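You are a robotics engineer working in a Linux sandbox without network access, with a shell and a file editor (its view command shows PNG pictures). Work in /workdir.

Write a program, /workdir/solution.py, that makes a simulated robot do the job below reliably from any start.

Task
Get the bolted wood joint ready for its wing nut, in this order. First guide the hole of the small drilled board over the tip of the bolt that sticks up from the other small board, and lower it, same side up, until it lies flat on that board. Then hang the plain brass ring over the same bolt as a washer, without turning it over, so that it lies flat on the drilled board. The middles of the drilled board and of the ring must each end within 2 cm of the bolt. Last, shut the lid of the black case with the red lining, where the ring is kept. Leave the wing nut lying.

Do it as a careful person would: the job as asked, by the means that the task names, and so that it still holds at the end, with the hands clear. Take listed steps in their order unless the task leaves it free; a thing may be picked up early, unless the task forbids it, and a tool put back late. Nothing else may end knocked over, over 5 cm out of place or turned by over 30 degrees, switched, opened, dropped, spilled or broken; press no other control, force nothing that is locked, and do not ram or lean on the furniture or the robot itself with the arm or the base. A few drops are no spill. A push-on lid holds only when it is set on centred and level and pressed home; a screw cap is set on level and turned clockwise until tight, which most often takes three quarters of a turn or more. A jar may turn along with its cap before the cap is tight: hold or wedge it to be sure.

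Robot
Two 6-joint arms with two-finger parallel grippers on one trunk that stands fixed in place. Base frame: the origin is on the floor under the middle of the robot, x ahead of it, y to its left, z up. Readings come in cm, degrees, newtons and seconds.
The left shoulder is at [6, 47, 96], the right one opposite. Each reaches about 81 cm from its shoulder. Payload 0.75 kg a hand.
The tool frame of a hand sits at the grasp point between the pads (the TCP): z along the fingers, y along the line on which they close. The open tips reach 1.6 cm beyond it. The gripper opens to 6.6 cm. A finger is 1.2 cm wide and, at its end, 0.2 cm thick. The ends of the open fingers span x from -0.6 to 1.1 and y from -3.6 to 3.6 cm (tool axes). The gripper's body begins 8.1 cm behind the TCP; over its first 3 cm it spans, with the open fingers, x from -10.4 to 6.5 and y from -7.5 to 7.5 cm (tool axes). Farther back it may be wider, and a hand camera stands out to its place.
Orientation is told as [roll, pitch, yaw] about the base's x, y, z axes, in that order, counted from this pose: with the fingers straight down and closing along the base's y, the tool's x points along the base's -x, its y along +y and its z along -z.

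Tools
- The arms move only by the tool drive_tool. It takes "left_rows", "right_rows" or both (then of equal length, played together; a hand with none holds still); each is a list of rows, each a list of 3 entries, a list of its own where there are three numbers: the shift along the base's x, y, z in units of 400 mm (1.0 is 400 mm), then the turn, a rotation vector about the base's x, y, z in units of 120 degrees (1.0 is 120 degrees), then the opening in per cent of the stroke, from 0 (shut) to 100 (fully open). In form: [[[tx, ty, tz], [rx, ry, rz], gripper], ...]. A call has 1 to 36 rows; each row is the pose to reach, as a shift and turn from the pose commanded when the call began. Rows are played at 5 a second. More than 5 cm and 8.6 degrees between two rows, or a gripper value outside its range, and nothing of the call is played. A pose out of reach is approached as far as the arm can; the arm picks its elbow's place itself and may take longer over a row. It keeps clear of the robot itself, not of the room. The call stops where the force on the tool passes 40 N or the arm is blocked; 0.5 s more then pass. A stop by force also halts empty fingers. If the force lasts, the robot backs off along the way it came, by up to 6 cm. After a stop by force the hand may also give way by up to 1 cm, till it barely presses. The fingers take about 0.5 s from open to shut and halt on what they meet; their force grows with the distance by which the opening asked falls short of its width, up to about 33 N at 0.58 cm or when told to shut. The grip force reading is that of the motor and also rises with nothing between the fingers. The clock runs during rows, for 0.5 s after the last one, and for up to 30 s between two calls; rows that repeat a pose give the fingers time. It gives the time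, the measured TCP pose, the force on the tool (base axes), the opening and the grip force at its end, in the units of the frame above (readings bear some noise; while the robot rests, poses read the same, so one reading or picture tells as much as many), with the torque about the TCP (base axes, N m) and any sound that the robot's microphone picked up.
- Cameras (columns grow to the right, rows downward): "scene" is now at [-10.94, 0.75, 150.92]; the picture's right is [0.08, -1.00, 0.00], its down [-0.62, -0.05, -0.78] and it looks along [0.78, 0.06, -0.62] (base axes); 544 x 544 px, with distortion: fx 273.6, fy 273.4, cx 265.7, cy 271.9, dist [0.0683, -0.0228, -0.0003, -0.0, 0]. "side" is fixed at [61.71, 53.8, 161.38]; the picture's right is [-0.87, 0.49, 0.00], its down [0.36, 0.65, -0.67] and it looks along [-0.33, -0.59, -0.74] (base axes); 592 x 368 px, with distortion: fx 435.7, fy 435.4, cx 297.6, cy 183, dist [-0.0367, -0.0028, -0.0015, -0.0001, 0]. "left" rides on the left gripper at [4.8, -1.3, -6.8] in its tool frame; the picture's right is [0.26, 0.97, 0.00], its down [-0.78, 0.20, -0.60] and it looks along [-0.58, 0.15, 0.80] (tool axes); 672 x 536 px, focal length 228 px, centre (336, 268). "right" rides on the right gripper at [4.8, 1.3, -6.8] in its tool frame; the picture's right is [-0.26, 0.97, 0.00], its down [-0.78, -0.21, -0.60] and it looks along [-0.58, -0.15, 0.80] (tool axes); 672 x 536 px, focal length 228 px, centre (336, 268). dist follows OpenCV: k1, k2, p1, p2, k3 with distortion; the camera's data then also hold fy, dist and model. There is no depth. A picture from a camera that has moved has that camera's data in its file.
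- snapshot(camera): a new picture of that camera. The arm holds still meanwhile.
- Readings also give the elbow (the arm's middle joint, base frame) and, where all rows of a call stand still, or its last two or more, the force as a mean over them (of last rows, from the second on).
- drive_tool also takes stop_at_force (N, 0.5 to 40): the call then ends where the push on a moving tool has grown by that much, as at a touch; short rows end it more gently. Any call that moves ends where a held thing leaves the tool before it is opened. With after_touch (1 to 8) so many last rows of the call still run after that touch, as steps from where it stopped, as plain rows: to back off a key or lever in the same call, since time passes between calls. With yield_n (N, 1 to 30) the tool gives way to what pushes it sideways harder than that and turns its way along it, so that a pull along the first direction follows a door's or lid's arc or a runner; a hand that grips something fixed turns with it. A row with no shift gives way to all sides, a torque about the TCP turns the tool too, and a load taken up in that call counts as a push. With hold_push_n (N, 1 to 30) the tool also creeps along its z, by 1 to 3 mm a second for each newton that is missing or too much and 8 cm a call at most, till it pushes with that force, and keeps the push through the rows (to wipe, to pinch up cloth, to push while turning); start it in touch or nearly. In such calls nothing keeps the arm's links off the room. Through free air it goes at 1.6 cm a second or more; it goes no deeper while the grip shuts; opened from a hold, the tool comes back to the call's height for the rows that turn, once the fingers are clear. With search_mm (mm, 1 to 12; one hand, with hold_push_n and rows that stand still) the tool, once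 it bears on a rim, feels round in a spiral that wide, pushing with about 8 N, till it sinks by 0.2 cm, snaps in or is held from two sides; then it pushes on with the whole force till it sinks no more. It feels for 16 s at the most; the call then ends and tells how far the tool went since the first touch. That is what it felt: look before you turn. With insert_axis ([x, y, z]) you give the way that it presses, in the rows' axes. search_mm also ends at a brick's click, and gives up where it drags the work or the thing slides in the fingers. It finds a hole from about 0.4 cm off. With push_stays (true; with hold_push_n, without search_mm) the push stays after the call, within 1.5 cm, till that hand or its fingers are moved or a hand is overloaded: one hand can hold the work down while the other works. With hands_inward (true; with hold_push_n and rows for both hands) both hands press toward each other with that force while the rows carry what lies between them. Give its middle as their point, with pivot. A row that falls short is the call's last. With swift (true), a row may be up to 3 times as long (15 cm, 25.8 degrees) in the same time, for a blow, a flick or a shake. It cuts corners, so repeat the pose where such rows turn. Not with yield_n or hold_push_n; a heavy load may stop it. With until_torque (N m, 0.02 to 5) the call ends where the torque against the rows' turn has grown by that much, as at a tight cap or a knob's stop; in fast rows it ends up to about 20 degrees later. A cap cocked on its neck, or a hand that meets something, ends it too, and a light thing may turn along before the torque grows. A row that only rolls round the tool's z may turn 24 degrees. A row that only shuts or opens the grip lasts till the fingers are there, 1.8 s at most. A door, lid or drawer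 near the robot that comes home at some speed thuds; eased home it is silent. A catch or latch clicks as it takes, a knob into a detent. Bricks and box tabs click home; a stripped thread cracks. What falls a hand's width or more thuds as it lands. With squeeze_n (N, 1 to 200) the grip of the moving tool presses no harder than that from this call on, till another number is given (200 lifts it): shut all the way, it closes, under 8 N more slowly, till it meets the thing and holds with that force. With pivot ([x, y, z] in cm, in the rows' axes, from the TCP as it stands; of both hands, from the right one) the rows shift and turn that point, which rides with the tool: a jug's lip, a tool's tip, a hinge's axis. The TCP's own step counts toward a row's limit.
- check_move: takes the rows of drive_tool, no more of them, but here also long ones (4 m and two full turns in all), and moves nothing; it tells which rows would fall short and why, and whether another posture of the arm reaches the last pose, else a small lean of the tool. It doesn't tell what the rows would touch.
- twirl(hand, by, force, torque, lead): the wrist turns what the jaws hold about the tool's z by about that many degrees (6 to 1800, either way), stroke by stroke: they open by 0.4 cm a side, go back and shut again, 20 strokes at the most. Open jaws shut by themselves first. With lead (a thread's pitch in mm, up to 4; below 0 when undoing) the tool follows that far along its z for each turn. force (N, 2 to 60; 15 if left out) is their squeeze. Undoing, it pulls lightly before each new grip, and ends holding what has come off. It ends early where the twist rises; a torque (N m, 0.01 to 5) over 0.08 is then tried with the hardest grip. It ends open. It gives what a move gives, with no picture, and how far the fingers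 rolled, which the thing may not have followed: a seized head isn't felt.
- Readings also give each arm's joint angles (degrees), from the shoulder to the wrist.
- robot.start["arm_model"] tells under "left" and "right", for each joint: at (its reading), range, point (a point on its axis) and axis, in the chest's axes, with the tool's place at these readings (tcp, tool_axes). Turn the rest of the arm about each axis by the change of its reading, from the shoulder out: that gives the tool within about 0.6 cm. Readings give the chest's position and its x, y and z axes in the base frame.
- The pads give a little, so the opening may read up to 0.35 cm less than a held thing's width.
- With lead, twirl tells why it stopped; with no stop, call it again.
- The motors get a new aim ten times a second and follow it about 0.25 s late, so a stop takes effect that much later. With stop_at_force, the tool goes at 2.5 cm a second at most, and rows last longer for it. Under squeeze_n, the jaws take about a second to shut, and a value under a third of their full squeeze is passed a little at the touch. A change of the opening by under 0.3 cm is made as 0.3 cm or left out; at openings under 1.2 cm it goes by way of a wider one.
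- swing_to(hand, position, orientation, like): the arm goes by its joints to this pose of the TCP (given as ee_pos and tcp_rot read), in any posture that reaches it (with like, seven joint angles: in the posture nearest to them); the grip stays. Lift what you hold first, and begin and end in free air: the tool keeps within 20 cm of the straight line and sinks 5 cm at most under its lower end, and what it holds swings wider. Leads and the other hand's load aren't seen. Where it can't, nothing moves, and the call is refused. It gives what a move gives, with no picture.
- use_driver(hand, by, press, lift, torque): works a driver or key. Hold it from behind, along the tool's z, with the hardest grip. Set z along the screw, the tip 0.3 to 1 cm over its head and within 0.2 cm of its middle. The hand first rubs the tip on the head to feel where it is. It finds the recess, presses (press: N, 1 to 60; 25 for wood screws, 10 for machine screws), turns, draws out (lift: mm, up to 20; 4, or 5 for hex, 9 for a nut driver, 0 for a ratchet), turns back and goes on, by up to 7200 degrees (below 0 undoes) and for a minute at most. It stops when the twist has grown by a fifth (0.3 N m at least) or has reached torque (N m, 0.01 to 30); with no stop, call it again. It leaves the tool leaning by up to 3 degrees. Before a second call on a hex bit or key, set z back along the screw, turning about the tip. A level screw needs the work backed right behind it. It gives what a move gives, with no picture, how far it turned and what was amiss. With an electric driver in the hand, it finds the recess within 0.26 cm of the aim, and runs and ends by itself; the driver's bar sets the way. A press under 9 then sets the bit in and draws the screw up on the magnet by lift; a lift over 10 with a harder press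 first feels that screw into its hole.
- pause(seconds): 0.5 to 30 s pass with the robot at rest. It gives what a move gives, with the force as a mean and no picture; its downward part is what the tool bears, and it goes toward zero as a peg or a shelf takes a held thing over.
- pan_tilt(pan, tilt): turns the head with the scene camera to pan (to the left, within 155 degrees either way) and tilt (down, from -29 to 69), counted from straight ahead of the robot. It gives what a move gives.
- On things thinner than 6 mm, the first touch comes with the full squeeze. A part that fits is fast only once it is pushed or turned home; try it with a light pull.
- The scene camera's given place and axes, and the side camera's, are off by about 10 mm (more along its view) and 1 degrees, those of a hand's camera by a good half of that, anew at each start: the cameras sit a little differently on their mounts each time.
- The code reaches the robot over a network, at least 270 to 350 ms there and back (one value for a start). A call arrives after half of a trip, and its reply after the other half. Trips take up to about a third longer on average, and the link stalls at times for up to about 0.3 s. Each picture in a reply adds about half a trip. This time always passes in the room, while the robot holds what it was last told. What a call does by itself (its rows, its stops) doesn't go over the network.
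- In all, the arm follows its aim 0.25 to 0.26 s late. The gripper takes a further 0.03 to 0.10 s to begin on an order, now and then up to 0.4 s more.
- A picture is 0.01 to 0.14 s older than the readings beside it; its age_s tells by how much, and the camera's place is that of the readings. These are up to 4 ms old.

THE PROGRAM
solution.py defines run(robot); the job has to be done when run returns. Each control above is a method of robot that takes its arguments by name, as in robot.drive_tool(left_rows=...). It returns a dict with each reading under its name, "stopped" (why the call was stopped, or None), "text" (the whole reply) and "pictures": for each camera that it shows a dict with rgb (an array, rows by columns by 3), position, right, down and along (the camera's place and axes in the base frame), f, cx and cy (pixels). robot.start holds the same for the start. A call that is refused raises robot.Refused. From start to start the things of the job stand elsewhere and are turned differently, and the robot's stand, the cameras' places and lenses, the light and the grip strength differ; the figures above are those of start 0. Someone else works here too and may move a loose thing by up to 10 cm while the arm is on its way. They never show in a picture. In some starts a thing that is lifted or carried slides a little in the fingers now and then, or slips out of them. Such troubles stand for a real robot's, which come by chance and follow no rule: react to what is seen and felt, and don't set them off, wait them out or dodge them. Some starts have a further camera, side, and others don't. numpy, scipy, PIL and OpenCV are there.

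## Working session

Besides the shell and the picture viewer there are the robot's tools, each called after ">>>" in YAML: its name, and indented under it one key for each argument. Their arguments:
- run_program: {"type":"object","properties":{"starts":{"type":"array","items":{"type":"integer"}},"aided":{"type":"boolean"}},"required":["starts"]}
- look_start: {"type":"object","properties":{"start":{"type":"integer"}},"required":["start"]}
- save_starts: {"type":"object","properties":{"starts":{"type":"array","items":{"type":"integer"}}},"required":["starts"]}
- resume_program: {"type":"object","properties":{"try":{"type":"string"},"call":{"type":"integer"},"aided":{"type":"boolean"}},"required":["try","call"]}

Start 0 reads:
t: 0.0
left_ee_pos: [28.42, 5.94, 110.56]
left_tcp_rot: [0.7, 0.4, -0.1]
left_wrist_force: [-0.8, 0.9, 0.1]
left_moment: [-0.04, 0.0, 0.02]
left_opening: 6.59
left_grip_force: 0.1
left_joint angles: [61.4, 27.2, 0.0, 42.2, 0.0, 111.5, 61.2]
left_elbow: [15.11, 30.29, 120.0]
right_ee_pos: [26.07, -12.79, 110.69]
right_tcp_rot: [-0.5, 0.2, 0.1]
right_wrist_force: [-0.6, 0.3, -0.6]
right_moment: [0.04, 0.0, 0.0]
right_opening: 6.59
right_grip_force: 0.1
right_joint angles: [59.6, 8.7, 0.0, 69.9, 0.0, 101.9, 59.5]
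right_elbow: [11.31, -38.01, 124.7]
chest position: [-0.01, 0.0, 96.0]
chest axes: [[1.0, -0.0002, 0.0], [0.0002, 1.0, 0.0], [0.0, 0.0, 1.0]]
head pan, tilt: [4.4, 38.4]
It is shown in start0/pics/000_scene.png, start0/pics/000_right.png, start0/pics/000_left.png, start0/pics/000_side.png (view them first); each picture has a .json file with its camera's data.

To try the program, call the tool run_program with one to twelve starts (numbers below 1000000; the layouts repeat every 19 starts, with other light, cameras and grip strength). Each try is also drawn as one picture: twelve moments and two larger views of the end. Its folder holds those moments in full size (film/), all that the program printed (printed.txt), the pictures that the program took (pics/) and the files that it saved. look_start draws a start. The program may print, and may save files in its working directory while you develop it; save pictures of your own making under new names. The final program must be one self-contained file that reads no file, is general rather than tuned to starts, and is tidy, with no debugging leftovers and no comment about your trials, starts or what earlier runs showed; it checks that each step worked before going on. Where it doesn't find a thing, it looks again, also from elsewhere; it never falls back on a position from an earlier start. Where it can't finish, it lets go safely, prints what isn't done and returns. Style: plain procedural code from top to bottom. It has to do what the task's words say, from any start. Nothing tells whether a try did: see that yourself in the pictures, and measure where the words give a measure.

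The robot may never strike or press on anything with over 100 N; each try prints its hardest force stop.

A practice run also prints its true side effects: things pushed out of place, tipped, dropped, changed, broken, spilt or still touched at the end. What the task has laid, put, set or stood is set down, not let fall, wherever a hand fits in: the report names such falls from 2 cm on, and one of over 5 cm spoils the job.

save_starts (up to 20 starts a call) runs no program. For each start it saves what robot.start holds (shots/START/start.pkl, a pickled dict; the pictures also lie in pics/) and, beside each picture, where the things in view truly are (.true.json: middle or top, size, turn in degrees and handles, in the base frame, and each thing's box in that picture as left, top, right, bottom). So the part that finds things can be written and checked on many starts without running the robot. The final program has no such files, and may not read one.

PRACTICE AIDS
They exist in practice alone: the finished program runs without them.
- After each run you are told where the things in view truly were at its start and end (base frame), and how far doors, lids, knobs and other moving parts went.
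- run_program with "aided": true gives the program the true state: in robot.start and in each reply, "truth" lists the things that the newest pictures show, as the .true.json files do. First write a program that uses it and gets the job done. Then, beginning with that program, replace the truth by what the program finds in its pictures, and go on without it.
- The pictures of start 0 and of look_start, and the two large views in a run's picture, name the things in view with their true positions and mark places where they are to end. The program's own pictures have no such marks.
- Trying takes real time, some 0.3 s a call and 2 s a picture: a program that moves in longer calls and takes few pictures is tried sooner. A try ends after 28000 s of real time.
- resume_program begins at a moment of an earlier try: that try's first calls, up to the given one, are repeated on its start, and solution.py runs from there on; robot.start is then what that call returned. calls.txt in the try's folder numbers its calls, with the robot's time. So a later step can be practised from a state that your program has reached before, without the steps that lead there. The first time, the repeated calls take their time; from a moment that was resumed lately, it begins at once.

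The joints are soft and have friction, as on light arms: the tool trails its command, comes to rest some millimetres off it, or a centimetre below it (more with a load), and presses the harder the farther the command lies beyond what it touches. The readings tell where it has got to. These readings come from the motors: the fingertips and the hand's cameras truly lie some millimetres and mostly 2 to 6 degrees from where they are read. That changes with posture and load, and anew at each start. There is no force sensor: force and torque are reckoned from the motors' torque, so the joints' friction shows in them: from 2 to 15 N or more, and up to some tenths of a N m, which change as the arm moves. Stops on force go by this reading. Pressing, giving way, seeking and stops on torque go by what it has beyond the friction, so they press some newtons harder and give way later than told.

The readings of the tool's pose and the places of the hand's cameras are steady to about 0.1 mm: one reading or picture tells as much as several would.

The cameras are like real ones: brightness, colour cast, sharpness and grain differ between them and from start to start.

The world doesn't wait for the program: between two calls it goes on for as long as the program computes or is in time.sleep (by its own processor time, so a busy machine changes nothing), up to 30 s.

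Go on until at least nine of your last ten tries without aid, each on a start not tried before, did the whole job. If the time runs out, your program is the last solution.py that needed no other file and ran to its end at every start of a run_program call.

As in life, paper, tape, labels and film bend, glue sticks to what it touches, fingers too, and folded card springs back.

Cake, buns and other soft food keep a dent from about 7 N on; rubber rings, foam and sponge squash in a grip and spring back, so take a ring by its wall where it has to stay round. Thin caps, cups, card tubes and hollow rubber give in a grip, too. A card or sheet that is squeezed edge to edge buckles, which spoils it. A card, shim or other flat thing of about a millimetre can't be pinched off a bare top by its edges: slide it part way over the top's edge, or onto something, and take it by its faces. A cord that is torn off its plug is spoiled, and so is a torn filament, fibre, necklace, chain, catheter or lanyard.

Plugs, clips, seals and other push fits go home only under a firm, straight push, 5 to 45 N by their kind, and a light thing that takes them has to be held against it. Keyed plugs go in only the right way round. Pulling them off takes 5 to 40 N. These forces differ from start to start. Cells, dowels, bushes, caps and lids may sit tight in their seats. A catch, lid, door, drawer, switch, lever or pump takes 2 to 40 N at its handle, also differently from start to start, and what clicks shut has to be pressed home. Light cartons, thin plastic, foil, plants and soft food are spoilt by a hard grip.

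```bash
cd /workdir; ls -laR . | head -50; cat start0/pics/*.json; nproc; free -g; python3 -c "import cv2, scipy, numpy; print(cv2.__version__, scipy.__version__, numpy.__version__)"; pip list 2>/dev/null
```

```text
.:
total 16
drwxr-xr-x  4 agent agent 4096 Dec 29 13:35 .
drwxr-xr-x 22 root  root  4096 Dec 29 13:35 ..
drwxr-xr-x  2 agent agent 4096 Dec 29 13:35 pics
drwxr-xr-x  3 agent agent 4096 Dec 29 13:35 start0

./pics:
total 8
drwxr-xr-x 2 agent agent 4096 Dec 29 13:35 .
drwxr-xr-x 4 agent agent 4096 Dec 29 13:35 ..

./start0:
total 12
drwxr-xr-x 3 agent agent 4096 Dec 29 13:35 .
drwxr-xr-x 4 agent agent 4096 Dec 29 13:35 ..
drwxr-xr-x 2 agent agent 4096 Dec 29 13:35 pics

./start0/pics:
total 2088
drwxr-xr-x 2 agent agent   4096 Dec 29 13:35 .
drwxr-xr-x 3 agent agent   4096 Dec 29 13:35 ..
-rw-r--r-- 1 agent agent    194 Jan  1  1970 000_left.json
-rw-r--r-- 1 agent agent 611032 Jan  1  1970 000_left.png
-rw-r--r-- 1 agent agent    198 Jan  1  1970 000_right.json
-rw-r--r-- 1 agent agent 603706 Jan  1  1970 000_right.png
-rw-r--r-- 1 agent agent    270 Jan  1  1970 000_scene.json
-rw-r--r-- 1 agent agent 527710 Jan  1  1970 000_scene.png
-rw-r--r-- 1 agent agent    276 Jan  1  1970 000_side.json
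-rw-r--r-- 1 agent agent 364542 Jan  1  1970 000_side.png
{"position": [23.62, 4.54, 117.33], "right": [-0.253, 0.9673, 0.0148], "down": [0.7802, 0.1949, 0.5944], "along": [0.5721, 0.1619, -0.8041], "f": 228.5, "cx": 336.0, "cy": 268.0, "age_s": 0.046}{"position": [21.34, -11.46, 117.48], "right": [0.2554, 0.9668, -0.0088], "down": [0.7779, -0.2001, 0.5957], "along": [0.5742, -0.159, -0.8031], "f": 228.5, "cx": 336.0, "cy": 268.0, "age_s": 0.018}{"position": [-10.94, 0.75, 150.92], "right": [0.076, -0.9971, 0.0], "down": [-0.62, -0.0473, -0.7832], "along": [0.7809, 0.0595, -0.6218], "f": 273.6, "cx": 265.7, "cy": 271.9, "fy": 273.4, "dist": [0.0683, -0.0228, -0.0003, -0.0, 0], "model": "radial", "age_s": 0.046}{"position": [61.71, 53.8, 161.38], "right": [-0.8743, 0.4854, 0.0], "down": [0.3593, 0.6471, -0.6724], "along": [-0.3264, -0.5879, -0.7401], "f": 435.7, "cx": 297.6, "cy": 183.0, "fy": 435.4, "dist": [-0.0367, -0.0028, -0.0015, -0.0001, 0], "model": "radial", "age_s": 0.024}2
               total        used        free      shared  buff/cache   available
Mem:               3           0           3           0           0           3
Swap:              0           0           0
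4.12.0 1.16.1 2.3.5
```

View /workdir/start0/pics/000_scene.png

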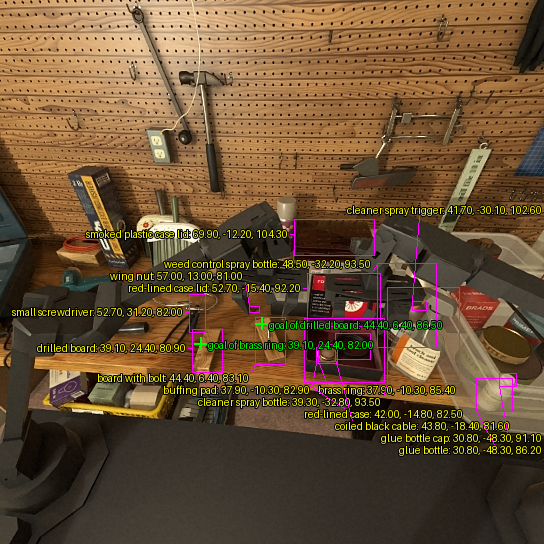

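View /workdir/start0/pics/000_right.png

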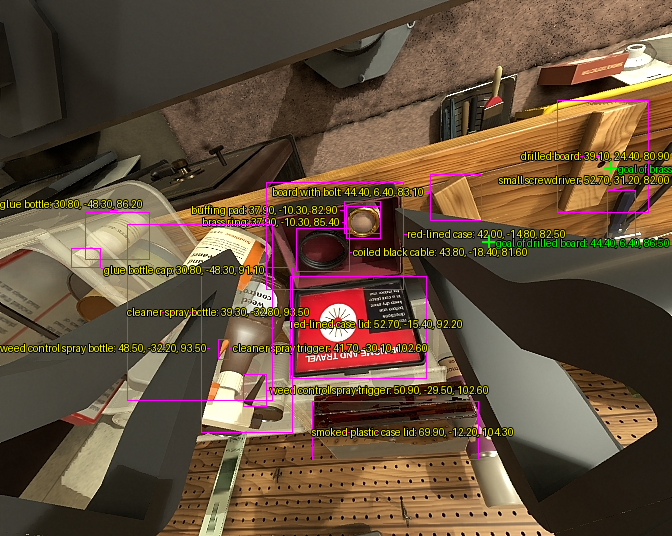

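View /workdir/start0/pics/000_left.png

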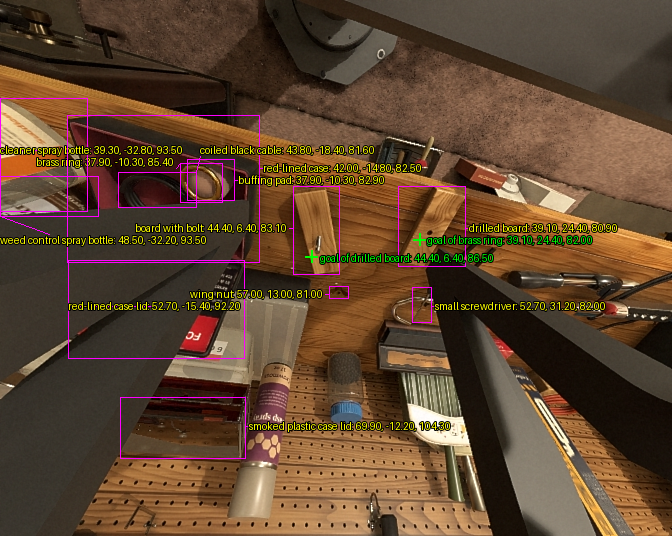

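View /workdir/start0/pics/000_side.png

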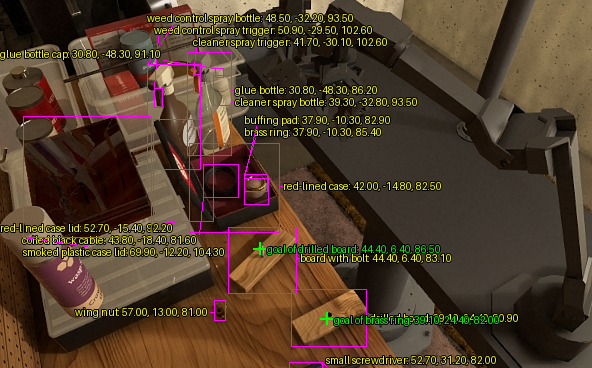

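>>> save_starts:
  starts: [0,1,2,3,4,5,6,7,8,9,10,11,12,13,14,15,16,17,18]

```text
shots/0: start.pkl, pics/000_scene.true.json, pics/000_right.true.json, pics/000_left.true.json, pics/000_side.true.json
shots/1: start.pkl, pics/000_scene.true.json, pics/000_right.true.json, pics/000_left.true.json, pics/000_side.true.json
shots/2: start.pkl, pics/000_scene.true.json, pics/000_right.true.json, pics/000_left.true.json, pics/000_side.true.json
shots/3: start.pkl, pics/000_scene.true.json, pics/000_right.true.json, pics/000_left.true.json, pics/000_side.true.json
shots/4: start.pkl, pics/000_scene.true.json, pics/000_right.true.json, pics/000_left.true.json, pics/000_side.true.json
shots/5: start.pkl, pics/000_scene.true.json, pics/000_right.true.json, pics/000_left.true.json, pics/000_side.true.json
shots/6: start.pkl, pics/000_scene.true.json, pics/000_right.true.json, pics/000_left.true.json, pics/000_side.true.json
shots/7: start.pkl, pics/000_scene.true.json, pics/000_right.true.json, pics/000_left.true.json, pics/000_side.true.json
shots/8: start.pkl, pics/000_scene.true.json, pics/000_right.true.json, pics/000_left.true.json, pics/000_side.true.json
shots/9: start.pkl, pics/000_scene.true.json, pics/000_right.true.json, pics/000_left.true.json, pics/000_side.true.json
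shots/10: start.pkl, pics/000_scene.true.json, pics/000_right.true.json, pics/000_left.true.json, pics/000_side.true.json
shots/11: start.pkl, pics/000_scene.true.json, pics/000_right.true.json, pics/000_left.true.json, pics/000_side.true.json
shots/12: start.pkl, pics/000_scene.true.json, pics/000_right.true.json, pics/000_left.true.json, pics/000_side.true.json
shots/13: start.pkl, pics/000_scene.true.json, pics/000_right.true.json, pics/000_left.true.json, pics/000_side.true.json
shots/14: start.pkl, pics/000_scene.true.json, pics/000_right.true.json, pics/000_left.true.json, pics/000_side.true.json
shots/15: start.pkl, pics/000_scene.true.json, pics/000_right.true.json, pics/000_left.true.json, pics/000_side.true.json
shots/16: start.pkl, pics/000_scene.true.json, pics/000_right.true.json, pics/000_left.true.json, pics/000_side.true.json
shots/17: start.pkl, pics/000_scene.true.json, pics/000_right.true.json, pics/000_left.true.json, pics/000_side.true.json
shots/18: start.pkl, pics/000_scene.true.json, pics/000_right.true.json, pics/000_left.true.json, pics/000_side.true.json
```

```bash
cd /workdir; ls shots/0 shots/0/pics; cat shots/0/pics/000_left.true.json; echo; python3 -c "
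import pickle, numpy as np
s=pickle.load(open('shots/0/start.pkl','rb'))
for k,v in s.items():
    if k=='pictures':
        for c,p in v.items(): print(c,{a:(b.shape if hasattr(b,'shape') else b) for a,b in p.items()})
    else: print(k,':',v)
"
```

```text
shots/0:
pics
start.pkl

shots/0/pics:
000_left.json
000_left.png
000_left.true.json
000_right.json
000_right.png
000_right.true.json
000_scene.json
000_scene.png
000_scene.true.json
000_side.json
000_side.png
000_side.true.json
{"time_s": 0.0, "things": [{"name": "drilled board", "centre": [39.1, 24.4, 80.9], "size": [5.0, 14.0, 1.9], "yaw": -90.0, "tilt": 0, "foot_top_z": [80.0, 81.9], "box": [398, 186, 465, 266]}, {"name": "board with bolt", "centre": [44.4, 6.4, 83.1], "size": [16.0, 5.0, 6.2], "yaw": 22.0, "tilt": 0, "foot_top_z": [80.0, 86.2], "box": [293, 186, 339, 274]}, {"name": "brass ring", "centre": [37.9, -10.3, 85.4], "size": [5.5, 5.6, 1.1], "yaw": -90.0, "tilt": 0, "foot_top_z": [84.9, 86.0], "box": [180, 163, 222, 202]}, {"name": "red-lined case lid", "centre": [52.7, -15.4, 92.2], "handles": [[53.9, -15.4, 100.1]], "moves": "turns", "axis": [0.05, 1.0, 0.0], "pivot": [49.7, -15.2, 85.0], "now": 104.0, "shut_open": [0.0, 104.0], "box": [68, 260, 244, 358]}, {"name": "cleaner spray trigger", "centre": [41.7, -30.1, 102.6], "moves": "turns", "axis": [-0.74, 0.67, 0.0], "pivot": [41.3, -30.6, 104.8], "now": -0.0, "shut_open": [0.0, 22.0]}, {"name": "buffing pad", "centre": [37.9, -10.3, 82.9], "size": [5.6, 5.6, 5.0], "yaw": -90.0, "tilt": 0, "foot_top_z": [80.4, 85.4], "box": [187, 159, 234, 200]}, {"name": "weed control spray trigger", "centre": [50.9, -29.5, 102.6], "moves": "turns", "axis": [-0.74, 0.67, 0.0], "pivot": [50.5, -30.0, 104.8], "now": -0.0, "shut_open": [0.0, 22.0]}, {"name": "cleaner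 spray bottle", "centre": [39.3, -32.8, 93.5], "size": [11.2, 6.3, 27.0], "yaw": -132.0, "tilt": 0, "foot_top_z": [80.0, 107.0], "box": [0, 98, 87, 211]}, {"name": "red-lined case", "centre": [42.0, -14.8, 82.5], "size": [20.4, 15.4, 5.0], "yaw": -93.0, "tilt": 0, "foot_top_z": [80.0, 85.0], "box": [67, 115, 259, 262]}, {"name": "coiled black cable", "centre": [43.8, -18.4, 81.6], "corners": [[47.5, -17.5, 82.2], [43.2, -14.1, 81.4], [40.1, -19.9, 82.4], [43.7, -23.0, 80.7]], "top_z": 82.8, "box": [118, 172, 196, 207]}, {"name": "weed control spray bottle", "centre": [48.5, -32.2, 93.5], "size": [11.2, 6.3, 27.0], "yaw": -132.0, "tilt": 0, "foot_top_z": [80.0, 107.0], "box": [0, 176, 98, 216]}, {"name": "glue bottle cap", "centre": [30.8, -48.3, 91.1], "size": [2.2, 2.2, 1.6], "yaw": -150.0, "tilt": 0, "foot_top_z": [90.3, 91.9]}, {"name": "wing nut", "centre": [57.0, 13.0, 81.0], "size": [4.1, 1.7, 2.1], "yaw": -90.0, "tilt": 0, "foot_top_z": [80.0, 82.1], "box": [329, 286, 348, 298]}, {"name": "small screwdriver", "centre": [52.7, 31.2, 82.0], "size": [15.0, 1.8, 1.8], "yaw": -2.0, "tilt": 152, "foot_top_z": [79.6, 84.3], "box": [412, 287, 431, 322]}, {"name": "glue bottle", "centre": [30.8, -48.3, 86.2], "size": [4.2, 4.2, 10.8], "yaw": -150.0, "tilt": 0, "foot_top_z": [80.8, 91.6]}, {"name": "smoked plastic case lid", "centre": [69.9, -12.2, 104.3], "handles": [[60.7, -12.1, 102.9]], "moves": "turns", "axis": [0.01, 1.0, 0.0], "pivot": [79.0, -12.2, 102.5], "now": -0.0, "shut_open": [0.0, 100.0], "box": [120, 397, 245, 458]}]}
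stopped : None
text : t: 0.0
left_ee_pos: [28.42, 5.94, 110.56]
left_tcp_rot: [0.7, 0.4, -0.1]
left_wrist_force: [-0.8, 0.9, 0.1]
left_moment: [-0.04, 0.0, 0.02]
left_opening: 6.59
left_grip_force: 0.1
left_joint angles: [61.4, 27.2, 0.0, 42.2, 0.0, 111.5, 61.2]
left_elbow: [15.11, 30.29, 120.0]
right_ee_pos: [26.07, -12.79, 110.69]
right_tcp_rot: [-0.5, 0.2, 0.1]
right_wrist_force: [-0.6, 0.3, -0.6]
right_moment: [0.04, 0.0, 0.0]
right_opening: 6.59
right_grip_force: 0.1
right_joint angles: [59.6, 8.7, 0.0, 69.9, 0.0, 101.9, 59.5]
right_elbow: [11.31, -38.01, 124.7]
chest position: [-0.01, 0.0, 96.0]
chest axes: [[1.0, -0.0002, 0.0], [0.0002, 1.0, 0.0], [0.0, 0.0, 1.0]]
head pan, tilt: [4.4, 38.4]
t : 0.0
left_ee_pos : [28.42, 5.94, 110.56]
left_tcp_rot : [0.7, 0.4, -0.1]
left_wrist_force : [-0.8, 0.9, 0.1]
left_moment : [-0.04, 0.0, 0.02]
left_opening : 6.59
left_grip_force : 0.1
left_joint angles : [61.4, 27.2, 0.0, 42.2, 0.0, 111.5, 61.2]
left_elbow : [15.11, 30.29, 120.0]
right_ee_pos : [26.07, -12.79, 110.69]
right_tcp_rot : [-0.5, 0.2, 0.1]
right_wrist_force : [-0.6, 0.3, -0.6]
right_moment : [0.04, 0.0, 0.0]
right_opening : 6.59
right_grip_force : 0.1
right_joint angles : [59.6, 8.7, 0.0, 69.9, 0.0, 101.9, 59.5]
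right_elbow : [11.31, -38.01, 124.7]
chest position : [-0.01, 0.0, 96.0]
chest axes : [[1.0, -0.0002, 0.0], [0.0002, 1.0, 0.0], [0.0, 0.0, 1.0]]
head pan, tilt : [4.4, 38.4]
scene {'position': (3,), 'right': (3,), 'down': (3,), 'along': (3,), 'f': 273.6, 'cx': 265.7, 'cy': 271.9, 'fy': 273.4, 'dist': (5,), 'model': 'radial', 'age_s': 0.046, 'rgb': (544, 544, 3)}
right {'position': (3,), 'right': (3,), 'down': (3,), 'along': (3,), 'f': 228.5, 'cx': 336.0, 'cy': 268.0, 'age_s': 0.018, 'rgb': (536, 672, 3)}
left {'position': (3,), 'right': (3,), 'down': (3,), 'along': (3,), 'f': 228.5, 'cx': 336.0, 'cy': 268.0, 'age_s': 0.046, 'rgb': (536, 672, 3)}
side {'position': (3,), 'right': (3,), 'down': (3,), 'along': (3,), 'f': 435.7, 'cx': 297.6, 'cy': 183.0, 'fy': 435.4, 'dist': (5,), 'model': 'radial', 'age_s': 0.024, 'rgb': (368, 592, 3)}
arm_model : {'left': {'at': [61.35, 27.21, 0.0, 42.16, 0.03, 111.49, 61.21], 'range': [[-175.0, 175.0], [-104.0, 70.0], [0.0, 0.0], [2.0, 178.0], [-175.0, 175.0], [-105.0, 126.0], [-175.0, 175.0]], 'point': [[6.0, 47.0, -4.81], [6.0, 47.0, 0.0], [6.0, 47.0, 0.0], [15.11, 30.31, 23.96], [24.09, 13.89, 31.01], [28.57, 5.68, 34.53], [28.49, 5.81, 24.06]], 'axis': [[0.0, 0.0, -1.0], [0.8776, 0.4794, 0.0], [0.0, 0.0, 0.0], [0.8776, 0.4794, 0.0], [-0.4486, 0.8213, -0.3524], [0.8777, 0.4792, -0.0006], [0.0076, -0.0128, 0.9999]], 'slides': [False, False, False, False, False, False, False], 'tcp': [28.43, 5.93, 14.56], 'tool_axes': [[-1.0, 0.0019, 0.0068], [0.002, 0.9999, 0.0128], [-0.0068, 0.0128, -0.9999]]}, 'right': {'at': [59.62, 8.74, 0.0, 69.91, -0.03, 101.93, 59.49], 'range': [[-175.0, 175.0], [-104.0, 70.0], [0.0, 0.0], [2.0, 178.0], [-175.0, 175.0], [-105.0, 126.0], [-175.0, 175.0]], 'point': [[6.0, -47.0, -4.8], [6.0, -47.0, 0.0], [6.0, -47.0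, 0.0], [11.28, -37.99, 28.75], [21.2, -21.07, 32.68], [26.16, -12.61, 34.65], [26.11, -12.71, 24.18]], 'axis': [[0.0, 0.0, 1.0], [-0.8627, 0.5057, 0.0], [0.0, 0.0, 0.0], [-0.8627, 0.5057, 0.0], [0.4958, 0.8459, 0.1968], [-0.8627, 0.5057, -0.0005], [-0.0047, -0.0089, -0.9999]], 'slides': [False, False, False, False, False, False, False], 'tcp': [26.07, -12.79, 14.68], 'tool_axes': [[-1.0, -0.0015, 0.0039], [-0.0015, 1.0, -0.0089], [-0.0039, -0.0089, -1.0]]}}
```

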